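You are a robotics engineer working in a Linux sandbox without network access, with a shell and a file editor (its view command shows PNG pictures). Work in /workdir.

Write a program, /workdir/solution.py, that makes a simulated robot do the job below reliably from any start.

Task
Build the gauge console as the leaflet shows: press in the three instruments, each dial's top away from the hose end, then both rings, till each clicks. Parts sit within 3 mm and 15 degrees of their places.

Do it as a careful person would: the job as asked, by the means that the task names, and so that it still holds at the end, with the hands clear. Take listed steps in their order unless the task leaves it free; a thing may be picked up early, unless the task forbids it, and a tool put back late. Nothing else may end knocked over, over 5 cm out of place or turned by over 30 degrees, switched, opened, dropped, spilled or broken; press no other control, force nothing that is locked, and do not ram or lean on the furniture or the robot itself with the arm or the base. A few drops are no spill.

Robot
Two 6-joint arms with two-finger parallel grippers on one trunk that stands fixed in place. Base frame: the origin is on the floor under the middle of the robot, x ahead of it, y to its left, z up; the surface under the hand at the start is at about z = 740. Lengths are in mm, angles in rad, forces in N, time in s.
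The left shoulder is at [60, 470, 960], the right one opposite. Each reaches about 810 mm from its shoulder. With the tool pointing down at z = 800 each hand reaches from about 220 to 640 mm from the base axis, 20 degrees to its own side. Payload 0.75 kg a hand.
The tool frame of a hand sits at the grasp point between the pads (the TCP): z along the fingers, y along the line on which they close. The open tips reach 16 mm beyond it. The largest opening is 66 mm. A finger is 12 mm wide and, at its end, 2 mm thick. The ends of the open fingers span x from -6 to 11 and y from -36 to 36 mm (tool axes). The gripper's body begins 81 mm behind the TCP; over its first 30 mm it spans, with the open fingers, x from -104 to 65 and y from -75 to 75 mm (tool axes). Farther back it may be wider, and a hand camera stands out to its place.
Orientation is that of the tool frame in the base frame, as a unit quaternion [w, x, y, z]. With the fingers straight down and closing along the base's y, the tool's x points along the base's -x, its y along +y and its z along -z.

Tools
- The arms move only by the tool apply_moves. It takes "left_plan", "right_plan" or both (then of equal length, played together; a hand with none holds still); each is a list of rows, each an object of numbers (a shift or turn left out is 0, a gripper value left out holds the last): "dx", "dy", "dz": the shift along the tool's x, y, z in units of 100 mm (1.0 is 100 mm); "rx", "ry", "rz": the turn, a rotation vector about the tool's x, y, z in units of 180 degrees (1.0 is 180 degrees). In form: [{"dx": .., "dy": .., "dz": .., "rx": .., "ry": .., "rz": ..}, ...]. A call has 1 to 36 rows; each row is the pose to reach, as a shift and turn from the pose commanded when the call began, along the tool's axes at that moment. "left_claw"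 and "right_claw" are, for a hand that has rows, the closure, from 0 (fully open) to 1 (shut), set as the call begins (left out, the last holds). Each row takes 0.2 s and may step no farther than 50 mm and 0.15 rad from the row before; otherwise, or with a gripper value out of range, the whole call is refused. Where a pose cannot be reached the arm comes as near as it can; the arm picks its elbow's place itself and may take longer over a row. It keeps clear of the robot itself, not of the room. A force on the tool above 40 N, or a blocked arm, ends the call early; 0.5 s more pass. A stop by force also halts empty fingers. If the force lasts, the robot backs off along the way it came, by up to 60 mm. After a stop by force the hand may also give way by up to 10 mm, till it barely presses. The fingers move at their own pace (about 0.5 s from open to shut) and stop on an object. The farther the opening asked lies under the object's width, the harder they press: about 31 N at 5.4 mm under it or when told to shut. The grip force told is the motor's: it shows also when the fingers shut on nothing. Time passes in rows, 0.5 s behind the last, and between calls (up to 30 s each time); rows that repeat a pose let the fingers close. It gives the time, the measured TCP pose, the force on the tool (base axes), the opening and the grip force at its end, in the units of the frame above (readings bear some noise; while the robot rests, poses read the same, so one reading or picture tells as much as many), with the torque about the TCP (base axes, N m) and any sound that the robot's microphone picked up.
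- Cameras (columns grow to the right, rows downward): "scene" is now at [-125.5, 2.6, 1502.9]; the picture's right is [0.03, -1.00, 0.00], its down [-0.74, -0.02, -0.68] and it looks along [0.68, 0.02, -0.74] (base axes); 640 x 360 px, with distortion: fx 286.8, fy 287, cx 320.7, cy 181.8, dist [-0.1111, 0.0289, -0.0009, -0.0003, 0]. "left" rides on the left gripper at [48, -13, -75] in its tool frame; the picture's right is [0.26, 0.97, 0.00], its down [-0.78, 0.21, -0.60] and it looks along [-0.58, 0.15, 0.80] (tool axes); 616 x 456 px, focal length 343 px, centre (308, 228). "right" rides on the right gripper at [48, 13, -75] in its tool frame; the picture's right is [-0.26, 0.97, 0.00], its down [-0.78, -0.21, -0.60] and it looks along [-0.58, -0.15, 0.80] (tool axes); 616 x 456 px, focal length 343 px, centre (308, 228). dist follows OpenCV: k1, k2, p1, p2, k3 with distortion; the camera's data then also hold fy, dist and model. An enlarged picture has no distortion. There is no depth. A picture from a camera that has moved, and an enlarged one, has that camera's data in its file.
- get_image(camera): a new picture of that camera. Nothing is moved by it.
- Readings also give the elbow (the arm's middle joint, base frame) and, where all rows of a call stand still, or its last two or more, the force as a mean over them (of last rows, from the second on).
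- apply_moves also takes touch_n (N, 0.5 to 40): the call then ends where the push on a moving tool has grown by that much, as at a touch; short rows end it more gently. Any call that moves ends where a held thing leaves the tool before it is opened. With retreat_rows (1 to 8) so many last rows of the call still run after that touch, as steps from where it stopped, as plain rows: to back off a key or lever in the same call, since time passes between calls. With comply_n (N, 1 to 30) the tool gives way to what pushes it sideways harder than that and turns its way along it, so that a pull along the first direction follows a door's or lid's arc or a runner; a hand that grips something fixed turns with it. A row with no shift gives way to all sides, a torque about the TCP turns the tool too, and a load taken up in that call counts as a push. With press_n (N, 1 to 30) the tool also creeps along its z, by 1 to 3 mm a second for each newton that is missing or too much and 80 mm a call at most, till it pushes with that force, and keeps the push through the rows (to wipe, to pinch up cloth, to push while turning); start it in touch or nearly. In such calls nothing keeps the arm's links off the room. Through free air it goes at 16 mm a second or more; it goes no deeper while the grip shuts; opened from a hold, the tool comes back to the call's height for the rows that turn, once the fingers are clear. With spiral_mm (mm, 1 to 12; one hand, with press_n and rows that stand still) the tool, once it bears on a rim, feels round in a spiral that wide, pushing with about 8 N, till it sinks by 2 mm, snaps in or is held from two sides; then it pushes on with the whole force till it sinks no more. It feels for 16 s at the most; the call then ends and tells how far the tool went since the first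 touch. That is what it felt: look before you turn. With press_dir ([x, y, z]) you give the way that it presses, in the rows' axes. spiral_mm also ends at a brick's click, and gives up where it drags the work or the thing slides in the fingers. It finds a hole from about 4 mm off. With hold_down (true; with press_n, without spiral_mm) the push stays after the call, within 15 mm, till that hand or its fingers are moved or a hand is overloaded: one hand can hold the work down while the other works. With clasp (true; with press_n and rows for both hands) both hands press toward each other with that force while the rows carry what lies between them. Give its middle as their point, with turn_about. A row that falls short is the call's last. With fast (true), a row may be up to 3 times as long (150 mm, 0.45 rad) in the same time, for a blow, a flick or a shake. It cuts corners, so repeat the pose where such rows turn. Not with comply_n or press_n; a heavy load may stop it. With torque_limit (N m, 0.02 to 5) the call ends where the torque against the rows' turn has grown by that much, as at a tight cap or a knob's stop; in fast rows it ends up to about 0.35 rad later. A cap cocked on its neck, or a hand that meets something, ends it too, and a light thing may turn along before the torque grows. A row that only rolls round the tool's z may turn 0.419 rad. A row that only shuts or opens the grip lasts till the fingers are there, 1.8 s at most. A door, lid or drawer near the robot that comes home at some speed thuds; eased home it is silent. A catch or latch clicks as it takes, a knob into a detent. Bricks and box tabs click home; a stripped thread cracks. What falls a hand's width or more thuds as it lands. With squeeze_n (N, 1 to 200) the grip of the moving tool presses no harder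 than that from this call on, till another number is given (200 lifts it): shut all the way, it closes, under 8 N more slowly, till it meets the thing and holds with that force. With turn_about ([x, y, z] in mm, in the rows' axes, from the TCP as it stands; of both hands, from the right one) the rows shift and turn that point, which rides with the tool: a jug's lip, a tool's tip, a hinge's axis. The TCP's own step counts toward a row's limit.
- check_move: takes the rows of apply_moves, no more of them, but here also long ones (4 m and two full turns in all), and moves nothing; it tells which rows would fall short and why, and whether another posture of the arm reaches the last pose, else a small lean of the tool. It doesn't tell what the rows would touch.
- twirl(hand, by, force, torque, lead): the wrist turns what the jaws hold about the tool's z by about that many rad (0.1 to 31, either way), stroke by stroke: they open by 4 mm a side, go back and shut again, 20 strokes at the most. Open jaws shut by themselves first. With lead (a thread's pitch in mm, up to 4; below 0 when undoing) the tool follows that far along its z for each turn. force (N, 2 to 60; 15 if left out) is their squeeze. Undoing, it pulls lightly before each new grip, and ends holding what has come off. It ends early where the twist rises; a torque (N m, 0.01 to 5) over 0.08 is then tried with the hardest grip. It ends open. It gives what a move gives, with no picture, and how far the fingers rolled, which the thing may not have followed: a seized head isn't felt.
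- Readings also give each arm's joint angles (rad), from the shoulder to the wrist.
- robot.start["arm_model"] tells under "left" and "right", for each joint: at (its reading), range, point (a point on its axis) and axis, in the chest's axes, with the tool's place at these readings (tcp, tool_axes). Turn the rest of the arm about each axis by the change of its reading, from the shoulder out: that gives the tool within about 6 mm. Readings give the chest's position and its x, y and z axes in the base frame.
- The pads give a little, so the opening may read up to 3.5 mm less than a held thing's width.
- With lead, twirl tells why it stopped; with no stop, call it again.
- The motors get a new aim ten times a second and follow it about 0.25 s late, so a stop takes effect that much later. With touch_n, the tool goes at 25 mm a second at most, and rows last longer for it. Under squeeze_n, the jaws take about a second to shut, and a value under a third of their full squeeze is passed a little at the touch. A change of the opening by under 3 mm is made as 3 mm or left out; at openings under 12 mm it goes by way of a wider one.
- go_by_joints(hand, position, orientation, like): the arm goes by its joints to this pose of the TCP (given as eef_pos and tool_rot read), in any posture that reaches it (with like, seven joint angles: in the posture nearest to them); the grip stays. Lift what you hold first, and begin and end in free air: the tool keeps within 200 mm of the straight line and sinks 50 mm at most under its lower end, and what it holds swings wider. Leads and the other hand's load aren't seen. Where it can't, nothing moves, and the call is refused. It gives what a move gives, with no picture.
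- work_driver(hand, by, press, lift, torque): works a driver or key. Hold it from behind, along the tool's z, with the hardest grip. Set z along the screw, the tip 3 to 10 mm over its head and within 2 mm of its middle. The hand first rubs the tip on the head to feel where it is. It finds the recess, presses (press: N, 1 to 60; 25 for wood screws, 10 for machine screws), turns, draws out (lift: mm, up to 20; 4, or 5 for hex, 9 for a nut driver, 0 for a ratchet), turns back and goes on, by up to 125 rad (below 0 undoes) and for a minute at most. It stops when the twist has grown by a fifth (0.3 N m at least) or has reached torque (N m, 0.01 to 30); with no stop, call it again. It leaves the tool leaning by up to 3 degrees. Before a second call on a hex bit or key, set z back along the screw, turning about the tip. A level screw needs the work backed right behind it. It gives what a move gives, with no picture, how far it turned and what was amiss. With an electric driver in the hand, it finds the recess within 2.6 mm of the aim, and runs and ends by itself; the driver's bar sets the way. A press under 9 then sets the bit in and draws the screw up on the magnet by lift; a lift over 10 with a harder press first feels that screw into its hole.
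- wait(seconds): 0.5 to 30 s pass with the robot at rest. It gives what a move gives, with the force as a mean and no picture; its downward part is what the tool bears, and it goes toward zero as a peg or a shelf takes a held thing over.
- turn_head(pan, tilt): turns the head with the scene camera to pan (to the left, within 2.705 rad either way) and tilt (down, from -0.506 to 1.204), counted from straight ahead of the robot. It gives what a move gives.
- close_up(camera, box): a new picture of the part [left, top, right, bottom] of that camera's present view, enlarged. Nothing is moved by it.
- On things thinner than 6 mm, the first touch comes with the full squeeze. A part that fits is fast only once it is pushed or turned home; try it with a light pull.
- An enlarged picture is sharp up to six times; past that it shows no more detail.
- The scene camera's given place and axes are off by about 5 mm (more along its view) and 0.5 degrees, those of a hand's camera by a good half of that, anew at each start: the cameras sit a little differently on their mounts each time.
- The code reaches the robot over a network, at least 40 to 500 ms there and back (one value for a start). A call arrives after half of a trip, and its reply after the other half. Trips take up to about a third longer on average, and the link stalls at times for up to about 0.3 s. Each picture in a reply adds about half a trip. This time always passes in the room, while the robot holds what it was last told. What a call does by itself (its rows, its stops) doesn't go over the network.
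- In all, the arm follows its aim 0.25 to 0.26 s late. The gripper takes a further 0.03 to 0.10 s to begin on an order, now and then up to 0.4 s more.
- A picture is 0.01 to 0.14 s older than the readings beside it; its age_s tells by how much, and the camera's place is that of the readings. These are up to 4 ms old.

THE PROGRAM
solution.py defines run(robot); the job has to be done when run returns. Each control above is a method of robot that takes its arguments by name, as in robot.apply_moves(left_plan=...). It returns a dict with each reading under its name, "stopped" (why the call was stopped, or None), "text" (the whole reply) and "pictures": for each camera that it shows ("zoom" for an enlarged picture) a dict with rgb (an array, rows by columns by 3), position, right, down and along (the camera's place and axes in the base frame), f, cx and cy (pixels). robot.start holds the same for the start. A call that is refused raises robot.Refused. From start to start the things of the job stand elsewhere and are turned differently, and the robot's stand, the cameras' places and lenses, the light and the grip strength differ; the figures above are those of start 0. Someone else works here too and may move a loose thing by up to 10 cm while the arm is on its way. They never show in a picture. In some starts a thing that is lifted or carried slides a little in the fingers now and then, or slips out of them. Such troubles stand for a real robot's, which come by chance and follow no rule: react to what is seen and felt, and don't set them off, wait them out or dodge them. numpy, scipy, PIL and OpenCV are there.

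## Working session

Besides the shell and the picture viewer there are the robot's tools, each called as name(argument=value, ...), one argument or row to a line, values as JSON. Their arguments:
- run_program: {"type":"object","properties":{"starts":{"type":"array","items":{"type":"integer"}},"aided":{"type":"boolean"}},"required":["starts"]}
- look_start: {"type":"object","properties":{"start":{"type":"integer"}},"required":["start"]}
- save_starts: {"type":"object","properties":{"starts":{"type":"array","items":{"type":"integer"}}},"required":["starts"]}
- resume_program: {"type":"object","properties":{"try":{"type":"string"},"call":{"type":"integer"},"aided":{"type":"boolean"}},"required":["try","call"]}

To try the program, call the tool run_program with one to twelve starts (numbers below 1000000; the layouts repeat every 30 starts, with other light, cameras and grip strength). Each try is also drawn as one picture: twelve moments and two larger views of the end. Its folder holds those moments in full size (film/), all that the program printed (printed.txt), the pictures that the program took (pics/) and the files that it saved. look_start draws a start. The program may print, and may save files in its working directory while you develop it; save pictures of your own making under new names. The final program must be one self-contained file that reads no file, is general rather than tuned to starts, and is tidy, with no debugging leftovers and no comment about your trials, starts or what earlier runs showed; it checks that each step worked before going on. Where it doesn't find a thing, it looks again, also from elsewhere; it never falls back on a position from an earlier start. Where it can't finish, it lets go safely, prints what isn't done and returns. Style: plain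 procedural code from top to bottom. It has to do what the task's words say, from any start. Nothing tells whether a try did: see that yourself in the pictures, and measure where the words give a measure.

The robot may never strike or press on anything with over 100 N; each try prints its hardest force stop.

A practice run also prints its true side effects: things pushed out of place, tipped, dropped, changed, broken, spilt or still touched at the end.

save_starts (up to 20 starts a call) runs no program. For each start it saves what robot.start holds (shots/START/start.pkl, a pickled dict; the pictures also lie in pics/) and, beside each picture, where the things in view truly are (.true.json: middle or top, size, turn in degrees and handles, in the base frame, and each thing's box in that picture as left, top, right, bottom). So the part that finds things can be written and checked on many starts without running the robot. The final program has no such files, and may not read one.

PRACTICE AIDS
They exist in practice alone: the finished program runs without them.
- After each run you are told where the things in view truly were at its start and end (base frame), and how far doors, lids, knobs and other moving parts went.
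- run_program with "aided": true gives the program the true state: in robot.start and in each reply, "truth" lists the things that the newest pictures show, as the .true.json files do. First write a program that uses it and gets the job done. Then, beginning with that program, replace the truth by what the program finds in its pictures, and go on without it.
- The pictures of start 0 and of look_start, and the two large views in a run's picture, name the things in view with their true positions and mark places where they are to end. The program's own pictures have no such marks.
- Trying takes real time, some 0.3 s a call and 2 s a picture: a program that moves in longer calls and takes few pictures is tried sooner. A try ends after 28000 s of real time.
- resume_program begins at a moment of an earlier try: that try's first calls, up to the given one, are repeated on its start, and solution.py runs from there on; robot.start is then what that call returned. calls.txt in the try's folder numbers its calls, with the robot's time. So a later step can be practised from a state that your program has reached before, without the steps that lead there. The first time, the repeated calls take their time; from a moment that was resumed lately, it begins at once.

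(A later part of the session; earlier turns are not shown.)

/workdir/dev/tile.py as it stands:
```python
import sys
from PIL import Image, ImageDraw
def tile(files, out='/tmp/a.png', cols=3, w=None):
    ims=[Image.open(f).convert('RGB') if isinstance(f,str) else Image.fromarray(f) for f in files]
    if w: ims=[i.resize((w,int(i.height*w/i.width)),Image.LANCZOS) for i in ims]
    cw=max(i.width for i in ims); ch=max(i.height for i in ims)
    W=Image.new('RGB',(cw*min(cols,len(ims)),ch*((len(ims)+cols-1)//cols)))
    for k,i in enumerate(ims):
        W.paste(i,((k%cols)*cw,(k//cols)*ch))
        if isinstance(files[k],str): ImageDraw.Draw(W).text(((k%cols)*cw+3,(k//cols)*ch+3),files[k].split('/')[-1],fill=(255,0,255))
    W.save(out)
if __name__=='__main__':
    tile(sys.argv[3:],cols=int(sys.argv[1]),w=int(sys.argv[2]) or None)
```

```bash
cd /workdir/dev; wc -l *.py; cat core.py
```

```text
   39 bundle.py
  551 core.py
   36 dbg.py
   23 e1.py
   26 e2.py
   24 e3.py
   29 e3b.py
   69 e4.py
   61 lib0.py
   77 m1.py
   41 m2.py
   35 m3.py
   15 m4.py
   27 m5.py
   15 p_cmd.py
   14 plot.py
   12 show.py
   10 t_ik.py
   13 tile.py
   14 util.py
   38 vis0.py
 1169 total
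import cv2
import numpy as np
from scipy.optimize import least_squares
from scipy.spatial.transform import Rotation as Rot

UP = np.array([0.0, 0.0, 1.0])
HANDS = ("left", "right")
JOINTS = [0, 1, 3, 4, 5, 6]
BOARD_Z = 751.0
CUP_X, CUP_R, CUP_FLOOR, BOOT_H = (0.0, 58.0, 110.0), (26.0, 23.0, 20.0), 6.3, 17.1
PARTS = {
    "pressure gauge": dict(r=26.0, h=29.0, neck=23.0, dial=19.7, cup=0, ticks=np.arange(-2, 3) * 67.5),
    "depth gauge": dict(r=23.0, h=24.0, neck=23.0, dial=19.7, cup=1, ticks=np.arange(-3, 4) * 45.0),
    "compass": dict(r=20.0, h=29.0, neck=17.0, dial=13.8, cup=2, ticks=[]),
    "guard ring": dict(r=28.1, h=11.0, bore=23.4, cup=0, hue=(1.0, 0.5, -1.5)),
    "compass bezel": dict(r=22.3, h=11.0, bore=17.4, cup=2, hue=(1.0, -0.5, -0.5)),
}
SHOULDER_H = 21.0

robot = None
now = {}
arm = {}
world = {}


# ---------------------------------------------------------------- geometry

def frame(R=np.eye(3), t=(0, 0, 0)):
    T = np.eye(4)
    T[:3, :3], T[:3, 3] = R, t
    return T


def turn(v):
    return cv2.Rodrigues(np.asarray(v, float))[0]


def upright(p, yaw=0.0):
    return frame(turn(UP * yaw), p)


def carry(T, P):
    return np.asarray(P, float) @ T[:3, :3].T + T[:3, 3]


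def inv(T):
    return frame(T[:3, :3].T, -T[:3, :3].T @ T[:3, 3])


def nudge(T, x):
    return frame(turn(x[3:]) @ T[:3, :3], T[:3, 3] + x[:3])


def shifted(T, d):
    return frame(T[:3, :3], T[:3, 3] + d)


def gap(A, B):
    """The shift and the turn that take pose B to pose A."""
    return np.r_[A[:3, 3] - B[:3, 3], Rot.from_matrix(A[:3, :3] @ B[:3, :3].T).as_rotvec()]


def squared(M):
    U, _, V = np.linalg.svd(M)
    return U @ V


def size(v):
    return np.linalg.norm(v, axis=-1)


def unit(v):
    return v / (size(v)[..., None] + 1e-12)


def wrap(a):
    return (a + np.pi) % (2 * np.pi) - np.pi


def yaw_of(T):
    return np.arctan2(T[1, 0] - T[0, 1], T[0, 0] + T[1, 1])


def tilt_of(T):
    return np.arccos(np.clip(T[2, 2], -1, 1))


def leaning(heading, lean):
    """Tool axes with the fingers leaning by lean from straight down toward heading, closing level."""
    return turn(UP * heading) @ turn([0, np.pi - lean, 0])


# ---------------------------------------------------------------- pictures

def camera_of(pic):
    return frame(squared(np.array([pic["right"], pic["down"], pic["along"]]).T), pic["position"])


def view_of(pic, pose):
    """A picture together with the best known pose of its camera."""
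    rgb = np.asarray(pic["rgb"], np.float32)
    return dict(rgb=rgb, soft=cv2.GaussianBlur(np.sqrt(rgb * 255), (0, 0), 0.8), pose=pose,
                f=pic["f"], centre=np.array([pic["cx"], pic["cy"]]) - 0.5)


def project(view, P):
    Q = carry(inv(view["pose"]), P)
    return Q[..., :2] / np.maximum(Q[..., 2:], 1.0) * view["f"] + view["centre"]


def sample(image, uv):
    flat = uv.reshape(-1, uv.shape[-2], 2).astype(np.float32)
    out = cv2.remap(image, flat[..., 0], flat[..., 1], cv2.INTER_LINEAR, borderMode=cv2.BORDER_REPLICATE)
    return out.reshape(uv.shape[:-1] + image.shape[2:])


def inside(view, uv, rim=3):
    return ((uv > rim) & (uv < np.array(view["rgb"].shape[1::-1]) - 1 - rim)).all(-1)


def rays(n=72):
    a = (np.arange(n) + 0.5) * 2 * np.pi / n
    return np.c_[np.cos(a), np.sin(a), 0 * a]


def outline(name, eye, marks=True):
    """Edges of a thing seen from eye (its own frame): rows of point, tangent, outward way, colour step."""
    rows, u = [], rays()
    t = np.cross(UP, u)
    light = np.ones(3)

    def add(P, along, out, step, keep=slice(None)):
        rows.append(np.hstack([np.broadcast_to(a, P.shape) for a in (P, along, out, step)])[keep])

    def rim(r, z, out, up, step, x=0.0, round_=0.7, keep=True, crease=False):
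        P = u * (r - out * round_) + [x, 0, z - up * round_]
        sight = unit(eye - P)
        wall, face = (sight * u).sum(1) * out, sight[:, 2] * up
        n = unit(np.cross(sight, t))
        n *= np.sign((n * (u * out + UP * up)).sum(1))[:, None]
        if crease:
            add(P + round_ * unit(u * out + UP * up), t, UP * up - u * out, step, (wall > 0.3) & (face > 0.1) & keep)
        else:
            add(P + round_ * n, t, n, step, (wall * face < 0) & (abs(wall) > 0.05) & keep)

    def wall(r, z0, z1, step, x=0.0):
        d = eye[:2] - [x, 0]
        if size(d) > 1.3 * r:
            for side in (-1, 1):
                a = np.arctan2(d[1], d[0]) + side * np.arccos(r / size(d))
                out = np.array([np.cos(a), np.sin(a), 0])
                if name != "boot" or abs(out[0]) < 0.4 or (out[0] > 0 and x == CUP_X[2]):
                    add(out * r + [x, 0, 0] + np.outer(np.arange(z0, z1, 2.0), UP), UP, out, step)

    def seen_through(r, z, top, mouth, x=0.0):
        P = u * r + [0, 0, z]
        return size((P + (eye - [x, 0, 0] - P) * (top - z) / (eye[2] - z))[:, :2]) < mouth - 1

    if name == "boot":
        for k, (x, r) in enumerate(zip(CUP_X, CUP_R)):
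            free = ((u[:, 0] < 0.45) | (k == 2)) & (u[:, 0] > (-0.9 if k == 0 else -0.45))
            rim(r + G["wall"], BOOT_H, 1, 1, -light, x, G["round"], free)
            rim(r + G["wall"], 0, 1, -1, -light, x, G["foot"], free)
            wall(r + G["wall"], 3, 16, -light, x)
            if k not in world.get("filled", ()):
                rim(r + G["play"], BOOT_H, -1, 1, -light, x, G["lip"], crease=True)
                add(u * (r + G["play"]) + [x, 0, G["floor"]], t, u, light, seen_through(r, CUP_FLOOR, BOOT_H, r - 1, x))
        return np.vstack(rows)
    part = PARTS[name]
    r, h = part["r"], part["h"]
    if "bore" in part:
        hue, bore = np.array(part["hue"]), part["bore"]
        rim(r, h, 1, 1, hue)
        rim(r, 0, 1, -1, hue)
        wall(r, 1.5, h - 1, hue)
        rim(bore, h, -1, 1, hue, round_=1.5, keep=seen_through(bore, h, 0, bore))
        rim(bore, 0, -1, -1, hue, round_=1.5, keep=seen_through(bore, 0, h, bore))
        rim(bore, h - 1, -1, 1, -light, round_=0.0, crease=True)
        return np.vstack(rows)
    dial, neck = part["dial"], part["neck"]
    if eye[2] > h + 0.12 * size(eye[:2]):
        far = ((eye - u * dial) * u).sum(1) < 0
        add(u * dial + np.outer(h - 0.5 * far, UP), t, u, light)
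        if marks and len(part["ticks"]):
            add(u[::6] * 2.0 + UP * (h - 0.5), t[::6], u[::6], -light)
            for a in np.radians(part["ticks"]):
                out, side = np.array([np.cos(a), np.sin(a), 0]), np.array([-np.sin(a), np.cos(a), 0])
                for s in (-1, 1):
                    add(np.outer([16.3, 18.0], out) + s * 0.5 * side + UP * (h - 0.5), out, s * side, -light)
    rim(neck, h, 1, 1, 0 * light, round_=1.2)
    rim(r, 0, 1, -1, 0 * light, round_=1.2)
    wall(r, 2, SHOULDER_H - 1, 0 * light)
    if neck < r:
        wall(neck, h - 5, h - 1, 0 * light)
        rim(r, SHOULDER_H, 1, 1, 0 * light, round_=1.0,
            keep=~seen_through(r, SHOULDER_H, h, neck + 2) & ~seen_through(r, SHOULDER_H, h - 4, neck + 2))
    return np.vstack(rows)


G = dict(wall=5.2, round=0.0, foot=1.5, play=0.33, lip=0.1, floor=6.3)


def edges_in(view, name, T, hidden=None, marks=True):
    """The model's edges at pose T: its rows, where they fall in the picture, and their normals there."""
    E = outline(name, carry(inv(T), view["pose"][:3, 3]), marks)
    uv, ahead, out = (project(view, carry(T, E[:, :3] + 0.1 * d)) for d in (0, E[:, 3:6], E[:, 6:9]))
    n = unit((ahead - uv)[:, ::-1] * [1, -1])
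    n *= np.sign((n * (out - uv)).sum(1))[:, None]
    keep = np.ones(len(E), bool) if hidden is None else sample(hidden, uv[None])[0] == 0
    return E[keep], uv[keep], n[keep]


def find_edges(view, uv, n, step, reach):
    """How far along its normal the picture's edge lies from each model edge, and how strong it is."""
    s = np.arange(-reach - 1, reach + 1.01, 0.5)
    t = n[:, ::-1] * [-1, 1]
    line = sum(sample(view["soft"], uv[:, None] + s[:, None] * n[:, None] + k * t[:, None]) for k in (-1.5, 0, 1.5)) / 3
    drop, s = line[:, :-2] - line[:, 2:], s[1:-1]
    m = size(drop) * ((drop * step[:, None]).sum(2) >= 0)
    k = np.argmax((m * np.exp(-0.5 * (s / reach) ** 2))[:, 1:-1], 1) + 1
    a, b, c = (m[np.arange(len(k)), k + j] for j in (-1, 0, 1))
    peak = (b >= a) & (b >= c) & inside(view, uv)
    return s[k] + 0.25 * np.clip((a - c) / np.minimum(a - 2 * b + c, -1e-6), -2, 2), b * peak


def search(view, name, T, reach, hidden=None, scales=(1.0,), rolls=(0.0,)):
    """Slide the model over the picture by up to reach mm; the pose where its edges fit best."""
    C = view["pose"]
    px = view["f"] / size(T[:3, 3] - C[:3, 3])
    blur = max(1.0, min(0.7 * px, reach * px / 30))
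    image = cv2.GaussianBlur(view["soft"], (0, 0), blur)
    gx, gy = (cv2.Sobel(image, -1, a, 1 - a) * blur / 8 for a in (1, 0))
    steps = np.arange(-reach * px, reach * px + 1, 1.4 * blur)
    shifts = np.stack(np.meshgrid(steps, steps), -1).reshape(-1, 2)
    best = (-1.0, T, np.zeros(2))
    for scale in scales:
        for roll in rolls:
            sight = T[:3, 3] - C[:3, 3]
            guess = frame(turn(unit(sight) * roll) @ T[:3, :3], C[:3, 3] + sight * scale)
            E, uv, n = edges_in(view, name, guess, hidden, marks=False)
            E, uv, n = (a[::max(1, len(E) // 70)] for a in (E, uv, n))
            if len(E) < 8:
                continue
            at = uv + shifts[:, None]
            x, y = sample(gx, at), sample(gy, at)
            across, along = size(x * n[:, :1] + y * n[:, 1:]), size(x * n[:, 1:] - y * n[:, :1])
            right_way = ((x * n[:, :1] + y * n[:, 1:]) * E[:, 9:]).sum(2) <= 0
            score = (np.sqrt(np.clip(across - along, 0, 12)) * right_way * inside(view, at)).mean(1)
            if score.max() > best[0]:
                best = (score.max(), guess, shifts[score.argmax()])
    _, guess, shift = best
    Q = carry(inv(C), guess[:3, 3])
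    swing = np.cross(unit(Q), unit(Q + np.r_[shift * Q[2] / view["f"], 0]))
    return C @ frame(turn(swing)) @ inv(C) @ guess


def refine(views, name, T, prior=None, spread=(30, 30, 30, 0.1, 0.1, 0.3), reaches=(1.8, 1.2, 0.8, 0.5, 0.4, 0.4)):
    """Fit the pose to the edges in (view, hidden) pairs; the pose and the share of edges that agree."""
    prior = T if prior is None else prior
    share = 0.0
    for reach_mm in reaches:
        A, b, w = [], [], []
        for view, hidden in views:
            E, uv, n = edges_in(view, name, T, hidden)
            keep = inside(view, uv)
            E, uv, n = E[keep], uv[keep], n[keep]
            if len(E) < 8:
                continue
            px = view["f"] / size(T[:3, 3] - view["pose"][:3, 3])
            reach = max(2.0, reach_mm * px)
            d, strength = find_edges(view, uv, n, E[:, 9:], reach)
            tiny = np.diag([0.01] * 3 + [0.0005] * 3)
            J = [((project(view, carry(nudge(T, x), E[:, :3])) - uv) * n).sum(1) / x.sum() for x in tiny]
            A.append(np.array(J).T / reach)
            b.append(d / reach)
            w.append(np.clip((strength - 1.5) / 6, 0, 1))
        if not A:
            return T, 0.0
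        A, b, w = np.vstack(A), np.concatenate(b), np.concatenate(w)
        pull, x = np.diag(1 / np.square(spread)), np.zeros(6)
        for width in (0.8, 0.5, 0.3, 0.25, 0.25):
            k = w / (1 + ((b - A @ x) / width) ** 2) ** 2 / 0.4 ** 2
            x = np.linalg.solve(A.T * k @ A + pull, A.T * k @ b + pull @ gap(prior, T))
        T = nudge(T, x)
        share = np.mean((abs(b - A @ x) < 0.5) * (w > 0.2))
    return T, share


def dial_top(view, name, T):
    """The pose turned so that its x points at the orange mark on the rim, and how plain the mark is."""
    part, u = PARTS[name], rays(180)
    P = u[None] * (part["dial"] + np.array([0.6, 1.1, 1.6]))[:, None, None] + UP * part["h"]
    rgb = sample(view["rgb"], project(view, carry(T, P)))
    orange = ((rgb[..., 0] - rgb[..., 2]) / (rgb.max(2) + 20)).mean(0)
    orange = cv2.GaussianBlur(np.tile(orange, 3)[None], (0, 0), 1.5)[0, 180:360] - np.median(orange)
    mark = u[orange.argmax()]
    middle = (u * (np.maximum(orange - 0.6 * orange.max(), 0) * (u @ mark > 0.9))[:, None]).sum(0)
    return T @ upright((0, 0, 0), np.arctan2(middle[1], middle[0])), orange.max()


# ---------------------------------------------------------------- the arms

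def load_arm(hand):
    model = robot.start["arm_model"][hand]
    chest = frame(squared(np.array(robot.start["chest axes"]).T), robot.start["chest position"])
    points = carry(chest, np.array(model["point"])[JOINTS])
    arm[hand] = dict(
        at=np.array(model["at"])[JOINTS], range=np.array(model["range"])[JOINTS], points=points,
        axes=unit(np.array(model["axis"])[JOINTS] @ chest[:3, :3].T), shoulder=points[1],
        tool=chest @ frame(squared(np.array(model["tool_axes"]).T), model["tcp"]),
        mount=inv(reading(hand)) @ camera_of(robot.start["pictures"][hand]),
        errors=np.zeros(18), sightings=[], lag=np.zeros(6), sag=np.array([0, -0.018, 0, 0, 0, 0]), play=PLAY.copy(), way=np.zeros(6))


def reading(hand):
    w, x, y, z = now[hand + "_tool_rot"]
    return frame(Rot.from_quat([x, y, z, w]).as_matrix(), now[hand + "_eef_pos"])


def links(hand, q):
    """The tool's pose at joint angles q, with each joint's place and axis."""
    a, T, places, axes = arm[hand], np.eye(4), [], []
    for point, axis, angle in zip(a["points"], a["axes"], q - a["at"]):
        places.append(carry(T, point))
        axes.append(T[:3, :3] @ axis)
        R = turn(axis * angle)
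        T = T @ frame(R, point - R @ point)
    return T @ a["tool"], np.array(places), np.array(axes)


def true_tool(hand, q, errors=None):
    """The tool's true pose at motor angles q: the joints sit askew and sag under the arm's weight."""
    e = arm[hand]["errors"] if errors is None else errors
    T, places, axes = links(hand, q)
    lever = np.cross(T[:3, 3] - places, -UP)
    sag = (lever * axes).sum(1) * [0, e[6] / 600, e[7] / 400, e[8] / 200, e[8] / 200, 0]
    return shifted(links(hand, q + e[:6] + sag)[0], e[9:12])


def true_mount(hand, errors=None):
    return nudge(arm[hand]["mount"], (arm[hand]["errors"] if errors is None else errors)[12:])


def solve_joints(hand, T, q, pose_at):
    for _ in range(12):
        here, (_, places, axes) = pose_at(q), links(hand, q)
        miss = gap(T, here) * [1, 1, 1, 200, 200, 200]
        if size(miss) < 0.02:
            break
        J = np.vstack([np.cross(axes, here[:3, 3] - places).T, 200 * axes.T])
        step = np.linalg.solve(J.T @ J + 4 * np.eye(6), J.T @ miss)
        q = q + step / max(1.0, abs(step).max() / 0.5)
    return q, size(miss)


def motors(hand):
    q = np.array(now[hand + "_joint angles"])[JOINTS]
    return solve_joints(hand, reading(hand), q, lambda v: links(hand, v)[0])[0]


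def tool(hand):
    return true_tool(hand, motors(hand))


def posture(hand, T):
    """Motor angles, elbow up, that put the tool truly at T, and the room left to the arm's limits in rad."""
    a = arm[hand]
    tool_length, upper, fore = (size(p - q) for p, q in (
        (a["tool"][:3, 3], a["points"][4]), (a["points"][2], a["points"][1]), (a["points"][4], a["points"][2])))
    wrist = T[:3, 3] - T[:3, 2] * tool_length - a["shoulder"] - a["errors"][9:12]
    reach = size(wrist)
    if not 150 < reach < upper + fore - 0.5:
        return None, -1 - abs(reach - upper - fore) / 100

    def spread(v):
        r = size(v)
        return np.array([np.arctan2(v[1], v[0]) * a["axes"][0][2],
                         -np.arcsin(v[2] / r) - np.arccos((upper ** 2 + r ** 2 - fore ** 2) / (2 * upper * r)),
                         np.arccos((r ** 2 - upper ** 2 - fore ** 2) / (2 * upper * fore))])

    angles = spread(wrist)
    q = a["at"] + np.r_[angles - spread(a["points"][4] - a["shoulder"]), 0, 0, 0]
    q[3:] = 0
    straight, _, axes = links(hand, q)
    basis = np.c_[axes[3], axes[4], np.cross(axes[3], axes[4])]
    roll, pitch, spin = Rot.from_matrix(squared(basis.T @ T[:3, :3] @ straight[:3, :3].T @ basis)).as_euler("XYX")
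    q[3:] = roll, pitch, spin * np.sign(axes[3] @ axes[5])
    q, miss = solve_joints(hand, T, q - a["errors"][:6], lambda v: true_tool(hand, v))
    bend = q[2] - 0.197
    room = min((q - a["range"][:, 0]).min(), (a["range"][:, 1] - q).min(), bend - 0.12, q[4] - 0.1, 2.0 - abs(q[3]))
    return q, room if miss < 1 else -1.0


def calibrate(hand):
    """Fit the arm's errors to all its sightings of the boot."""
    spread = np.r_[[0.04] * 3, [0.07] * 3, [0.015] * 3, 8, 8, 4, [2.5] * 3, [0.005] * 3]

    def misses(x):
        out = [x]
        for q, seen in arm[hand]["sightings"]:
            T = true_tool(hand, q, x * spread) @ true_mount(hand, x * spread) @ seen
            out.append(gap(T @ BOOT_MIDDLE, world["boot"] @ BOOT_MIDDLE) / [1, 1, 1, 0.006, 0.006, 0.006])
        return np.concatenate(out)

    fit = least_squares(misses, arm[hand]["errors"] / spread, max_nfev=10)
    arm[hand]["errors"] = fit.x * spread
    return abs(fit.fun[18:]).max()


BOOT_MIDDLE = upright((55, 0, 10))


def call(method, **arguments):
    reply = getattr(robot, method)(**arguments)
    if "left_eef_pos" in reply:
        now.update(reply)
    return reply


def move(hand, targets, step=30.0, hold=0, claw=None, fine=False, **options):
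    """Move straight through the true poses in targets, allowing for each joint's friction."""
    a = arm[hand]
    began = q = motors(hand)
    lag = a["lag"].copy()
    start = here = links(hand, q + lag)[0]
    rows = []
    for T in targets:
        goal = posture(hand, T)[0]
        way = np.sign(goal - q) * (abs(goal - q) > STILL)
        lag = np.where(way == 0, lag, a["sag"] + way * a["play"] * (0.85 if fine else 1.0))
        aim, q = links(hand, goal + lag)[0], goal
        d = gap(aim, here)
        n = int(max(1, np.ceil(size(d[:3]) / step), np.ceil(size(d[3:]) / 0.12)))
        for k in range(1, n + 1):
            local = gap(inv(start) @ nudge(here, d * k / n), np.eye(4)) / np.repeat([100, np.pi], 3)
            rows.append(dict(zip(("dx", "dy", "dz", "rx", "ry", "rz"), local.tolist())))
        here = aim
    if claw is not None:
        options[hand + "_claw"] = claw
    if "press_dir" in options:
        options["press_dir"] = (start[:3, :3].T @ options["press_dir"]).tolist()
    reply = call("apply_moves", **{hand + "_plan": rows + rows[-1:] * hold}, **options)
    ended = motors(hand)
    a["lag"] = lag + q - ended
    went = (abs(ended - began) > 3 * STILL) & (way * (ended - began) > 0)
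    if reply["stopped"] or "press_n" in options:
        a["lag"] = a["sag"] + a["play"] * np.sign(ended - began)
    else:
        turned = went & (way == -a["way"]) & (size(ended - began) < 0.3)
        seen = way * (a["lag"] - a["sag"])
        a["play"] = np.where(turned, np.clip(0.7 * a["play"] + 0.3 * seen, 0.4 * PLAY, 2 * PLAY), a["play"])
        a["sag"] = np.where(went, a["lag"] - way * a["play"], a["sag"])
        a["way"] = np.where(went, way, a["way"])
    dbg("  mv", hand[0], "err", deg(gap(tool(hand), targets[-1])).round(1), "way", way.astype(int), "lag", (1e3 * a["lag"]).round().astype(int), "F", now[hand + "_contact_force"])
    return reply


PLAY = np.array([0.0025, 0.016, 0.009, 0.004, 0.004, 0.004])
STILL = np.array([0.0004, 0.0007, 0.001, 0.004, 0.002, 0.004])


def hand_balls(hand, T, opening):
    """The hand and forearm at tool pose T as rows of middle and radius."""
    rows = [(48, 13 * np.sign(arm[hand]["mount"][1, 3]), -80, 16), (0, 0, -100, 32), (35, 0, -105, 24), (-82, 0, -108, 30),
            (-45, 0, -130, 22), (0, 0, -145, 38), (0, 0, -195, 40)]
    for side in (-1, 1):
        rows += [(3, side * (opening / 2 + y), z, r) for y, z, r in ((1, 12, 5), (3, 2, 7), (6, -12, 10), (11, -32, 14), (17, -58, 19))]
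        rows += [(0, side * 48, -98, 27), (25, side * 35, -100, 22)]
    rows = np.array(rows, float)
    return np.c_[carry(T, rows[:, :3]), rows[:, 3]]


def arm_balls(hand, T, opening):
    places = links(hand, posture(hand, T)[0])[1]
    fore = places[4] + np.outer(np.linspace(0.15, 1, 7), places[2] - places[4])
    return np.vstack([hand_balls(hand, T, opening), np.c_[fore, np.full(7, 38.0)]])


def clearance(A, B):
    return (size(A[:, None, :3] - B[:, :3]) - A[:, None, 3] - B[:, 3]).min()


def other(hand):
    return HANDS[1 - HANDS.index(hand)]


def watching(hand, P, busy):
    """A pose from which this hand's camera has a free view of P, clear of the other arm's balls."""
    best, radial = (-np.inf, None), heading_to(hand, P)
    for distance in (230, 270, 320):
        for swing in np.radians([-45, -30, -15, 0, 15, 30, 45, 60]) * -np.sign(arm[hand]["shoulder"][1]):
            for lean in (0.2, 0.35, 0.5):
                T = facing(hand, P, distance, radial + swing, lean, 0.25)
                if posture(hand, T)[1] < 0.2:
                    continue
                eye = carry(T, true_mount(hand)[:3, 3])
                along = np.linspace(0.2, 1, 17)[:, None]
                free = clearance(np.hstack([P + along * (eye - P), 28 * (1 - along)]), busy)
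                room = clearance(arm_balls(hand, T, 66), busy)
                score = min(free, 12) + min(room - 50, 0) - distance / 30 - 10 * abs(lean - 0.3)
                if room > 25 and score > best[0]:
                    best = (score, T, free, room, distance, swing, lean)
    dbg("watch", best[0], best[2:])
    return best[1]


GRIP = np.array([3.0, 0.0, 11.0])


def grasp_pose(name, foot, heading, lean):
    """The tool pose that holds the part whose underside's middle is at foot."""
    R = leaning(heading, lean)
    return frame(R, foot + UP * (8.7 if "bore" in PARTS[name] else 20.0) - R @ GRIP)


def look(hand, P, half):
    """An enlarged picture from the hand's camera that spans half mm to each side of P."""
    pic = robot.start["pictures"][hand]
    pose = tool(hand) @ true_mount(hand)
    Q = carry(inv(pose), P)
    whole = np.array(pic["rgb"].shape[1::-1], float)
    span = whole / 2 * np.clip(half * pic["f"] / max(Q[2], 1) / (whole[1] / 2), 1 / 6, 1)
    middle = np.clip(Q[:2] / max(Q[2], 1) * pic["f"] + [pic["cx"], pic["cy"]], span, whole - span)
    box = np.r_[middle - span, middle + span].round().astype(int).tolist()
    return view_of(call("close_up", camera=hand, box=box)["pictures"]["zoom"], pose)


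def heading_to(hand, p):
    d = p - arm[hand]["shoulder"]
    return np.arctan2(d[1], d[0])


def facing(hand, P, distance, heading, lean, raised=0.0):
    """The tool pose at which the hand's camera sees P from that far, raised rad off its axis toward the tool's."""
    R, mount = leaning(heading, lean), true_mount(hand)
    sight = mount[:3, :3] @ [0, -np.sin(raised), np.cos(raised)]
    return frame(R, P - R @ (mount[:3, 3] + distance * sight))


def sight_boot(hand, reach):
    middle = carry(world["boot"], BOOT_MIDDLE[:3, 3])
    view = look(hand, middle, 85 + reach)
    wide = reach > 15
    T = search(view, "boot", world["boot"], reach, scales=(0.9, 1, 1.1) if wide else (1,), rolls=(-0.12, 0, 0.12) if wide else (0,))
    T, share = refine([(view, None)], "boot", T, reaches=(5, 4, 3, 2, 1.2, 0.8, 0.5, 0.4))
    dbg_draw(view, "boot", T, "boot %.2f" % share)
    if share > 0.5:
        arm[hand]["sightings"].append((motors(hand), inv(view["pose"]) @ T))
        worst = calibrate(hand)
        dbg("sight", hand, share, "was off", deg(gap(T @ BOOT_MIDDLE, world["boot"] @ BOOT_MIDDLE)), "worst", worst)
    return share > 0.5
```

```bash
cd /workdir/dev; cat e3.py e4.py dbg.py show.py; ls /workdir /workdir/runs
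```

```text
def park(hand):
    s = arm[hand]["shoulder"]
    P = np.array([380, s[1] * 0.7, 950])
    move(hand, [frame(leaning(heading_to(hand, P), 0.1), P)])

def setup(r):
    global robot
    robot = r
    now.update(r.start)
    for h in HANDS: load_arm(h)
    world["boot"] = upright((525, 20, BOARD_Z))
    call("turn_head", pan=0.0, tilt=0.8)
    for h in HANDS: park(h)
    middle = carry(world["boot"], BOOT_MIDDLE[:3, 3])
    for h in HANDS:
        a = heading_to(h, middle)
        for k, (dist, da, lean, raised) in enumerate(((290, 0, 0.15, 0.1), (250, 0.5, 0.45, 0.2), (240, -0.5, 0.45, 0.2), (200, 0, 0.6, 0.3))):
            T = facing(h, middle, dist, a + da, lean, raised)
            dbg(h, T[:3, 3], posture(h, T))
            move(h, [T], hold=2)
            sight_boot(h, 70 if k == 0 else 25 if k < 3 else 10)
        dbg(h, np.degrees(arm[h]["errors"][:9]), arm[h]["errors"][9:15])
        park(h)

def see(hand, name, T, reach=8, half=None):
    part = PARTS[name]
    view = look(hand, carry(T, UP * part["h"] / 2), half or part["r"] + 12 + reach)
    T = search(view, name, T, reach)
    T, share = refine([(view, None)], name, T, spread=(10, 10, 10, .05, .05, .001)) if "bore" in part else refine([(view, None)], name, dial_top(view, name, T)[0], spread=(10, 10, 10, .05, .05, .1))
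    dbg_draw(view, name, T, "%s %.2f" % (name, share))
    return T, share

def plain(hand, tag):
    p = call("get_image", camera=hand)["pictures"][hand]
    dbg_draw(view_of(p, tool(hand) @ true_mount(hand)), None, None, tag)

def run(r):
    setup(r)
    h, name, lean = "left", "pressure gauge", 0.45
    o = other(h)
    part = PARTS[name]
    seat = world["boot"] @ upright((CUP_X[part["cup"]], 0, CUP_FLOOR))
    c, yaw, _ = tr(name)
    T = upright((c[0], c[1], BOARD_Z), np.radians(yaw + 90))
    put = heading_to(h, seat[:3, 3])
    G_ = grasp_pose(name, T[:3, 3], put + yaw_of(T), lean)
    move(h, [shifted(G_, UP * 90)])
    move(h, [shifted(G_, UP * 38 - 15 * G_[:3, 2])], hold=1)
    T, share = see(h, name, T)
    dbg("part", T[:3, 3], np.degrees(yaw_of(T)), np.degrees(tilt_of(T)), tr(name))
    G_ = grasp_pose(name, T[:3, 3], put + yaw_of(T), lean)
    move(h, [shifted(G_, UP * 12)], step=15)
    move(h, [G_], step=6)
    move(h, [G_], fine=True)
    plain(h, "open")
    move(h, [tool(h)], claw=1, hold=4)
    dbg("width", now[h + "_gripper_width"], now[h + "_finger_force"], tr(name))
    held = inv(tool(h)) @ T
    move(h, [shifted(tool(h), UP * 45)], step=15)
    plain(h, "lifted")
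    hover = shifted(seat, UP * (BOOT_H - CUP_FLOOR + 5))
    W = watching(o, hover[:3, 3] + UP * 15, arm_balls(h, hover @ inv(held), 52))
    move(o, [W], hold=2)
    view = look(o, carry(world["boot"], [30, 0, 10]), 75)
    B, share = refine([(view, None)], "boot", search(view, "boot", world["boot"], 12))
    dbg_draw(view, "boot", B, "%.2f" % share)
    dbg("boot by watcher", deg(gap(B, world["boot"])))
    fix = world["boot"] @ inv(B)
    move(h, [shifted(hover, UP * 25) @ inv(held)], step=20)
    def measure(tag):
        P, share = see(o, name, inv(fix) @ tool(h) @ held, 8)
        P = fix @ P
        dbg(tag, "part-seat", deg(gap(P, seat)), "model", deg(gap(tool(h) @ held, seat))[:3], "%.2f" % share, tr(name))
        return P
    move(h, [shifted(hover, UP * 5) @ inv(held)], step=10)
    for k in range(3):
        held = inv(tool(h)) @ measure("hover")
        move(h, [hover @ inv(held)], fine=True)
    held = inv(tool(h)) @ measure("hover")
    plain(h, "hover")
    for z in (13, 10, 7, 4, 1):
        move(h, [shifted(seat, UP * z) @ inv(held)], step=3, hold=2, fine=True)
        measure("down %d" % z)
    plain(h, "down")
    for n in (10, 20, 30):
        rep = move(h, [tool(h)], hold=6, press_n=n, press_dir=-UP)
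        measure("press %d" % n)
    move(h, [tool(h)], claw=0, hold=4)
    measure("open")
    move(h, [shifted(tool(h), UP * 50)], step=15)
    see(o, name, inv(fix) @ seat)
    dbg(tr(name))


import pickle, time
np.set_printoptions(precision=2, suppress=True, linewidth=220)
LOG, DRAWN, TRUTH = [], [], {}
NAMES = {"pressure gauge capsule": "pressure gauge", "depth gauge capsule": "depth gauge", "compass capsule": "compass", "gauge guard ring": "guard ring", "compass bezel": "compass bezel"}
_call = call
def call(method, **a):
    r = _call(method, **a)
    for t in r.get("truth", []) or []:
        if t["name"] in NAMES: TRUTH[NAMES[t["name"]]] = t
    LOG.append((method, a, {k: v for k, v in r.items() if k not in ("pictures",)}))
    extra = [l for l in r["text"].split("\n") if l.split(":")[0] not in r and "joints allow" not in l and method not in ("close_up", "get_image")]
    new = {k: v for k, v in r.items() if k not in robot.start and "joints allow" not in k and "mean force" not in k and "cx and" not in k}
    if extra or r.get("stopped") or new: dbg("   !", method, r.get("stopped"), extra, new)
    return r
OUT = []
def dbg(*a):
    OUT.append("%6.1f " % now.get("time", 0) + " ".join(("%.2f" % x if isinstance(x, (float, np.floating)) else str(x)) for x in a))
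def deg(d): return np.r_[d[:3], np.degrees(d[3:])]
def tr(name):
    t = TRUTH.get(name); return t and (t["centre"], t.get("yaw"), t.get("tilt"))
def dbg_draw(view, name, T, label, hidden=None):
    DRAWN.append(dict(rgb=view["rgb"].astype(np.uint8), pose=view["pose"], f=view["f"], centre=view["centre"], name=name, T=T, label=label, time=now.get("time"), truth=dict(TRUTH), filled=list(world.get("filled", ())),
                      uv=edges_in(view, name, T, hidden)[1] if name else np.zeros((0, 2)), hidden=None if hidden is None else np.packbits(hidden > 0), now={k: v for k, v in now.items() if k not in ("pictures", "truth", "text")}))
_run = run
def run(r):
    for t in r.start.get("truth", []) or []:
        if t["name"] in NAMES: TRUTH[NAMES[t["name"]]] = t
    t0 = time.process_time()
    try:
        _run(r)
    finally:
        dbg("cpu", time.process_time() - t0)
        open("dbg.txt", "w").write("\n".join(OUT) + "\n")
        pickle.dump(dict(log=LOG, drawn=DRAWN, arm=arm, world=world), open("log.pkl", "wb"))
import sys,glob,pickle,cv2,numpy as np
from tile import tile
d=glob.glob(f'/workdir/runs/{sys.argv[1]}*')[0]; D=pickle.load(open(d+'/log.pkl','rb'))['drawn']
if len(sys.argv)<3:
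    print(' | '.join(f"{i} {x['time']:.0f}s {x['label']}" for i,x in enumerate(D))); sys.exit()
idx=eval('np.r_['+sys.argv[2]+']'); cols=int(sys.argv[3]); w=int(sys.argv[4]); ims=[]
for i in idx:
    if i>=len(D): break
    x=D[i]; im=(255*(x['rgb']/255.)**.7).astype(np.uint8)
    for q in x['uv']: cv2.circle(im,(int(np.clip(q[0],-9,2000)*16),int(np.clip(q[1],-9,2000)*16)),20 if w>=500 else 30,(255,0,255),-1,cv2.LINE_AA,4)
    cv2.putText(im,f"{i} {x['time']:.0f}s {x['label']}",(4,22),0,.7,(0,255,0),2); ims.append(im)
tile(ims,cols=cols,w=w)
/workdir:
dev
pics
runs
shots
solution.py
start0

/workdir/runs:
002_start1
004_start26
005_start0
006_start1
007_start1
008_start1
```

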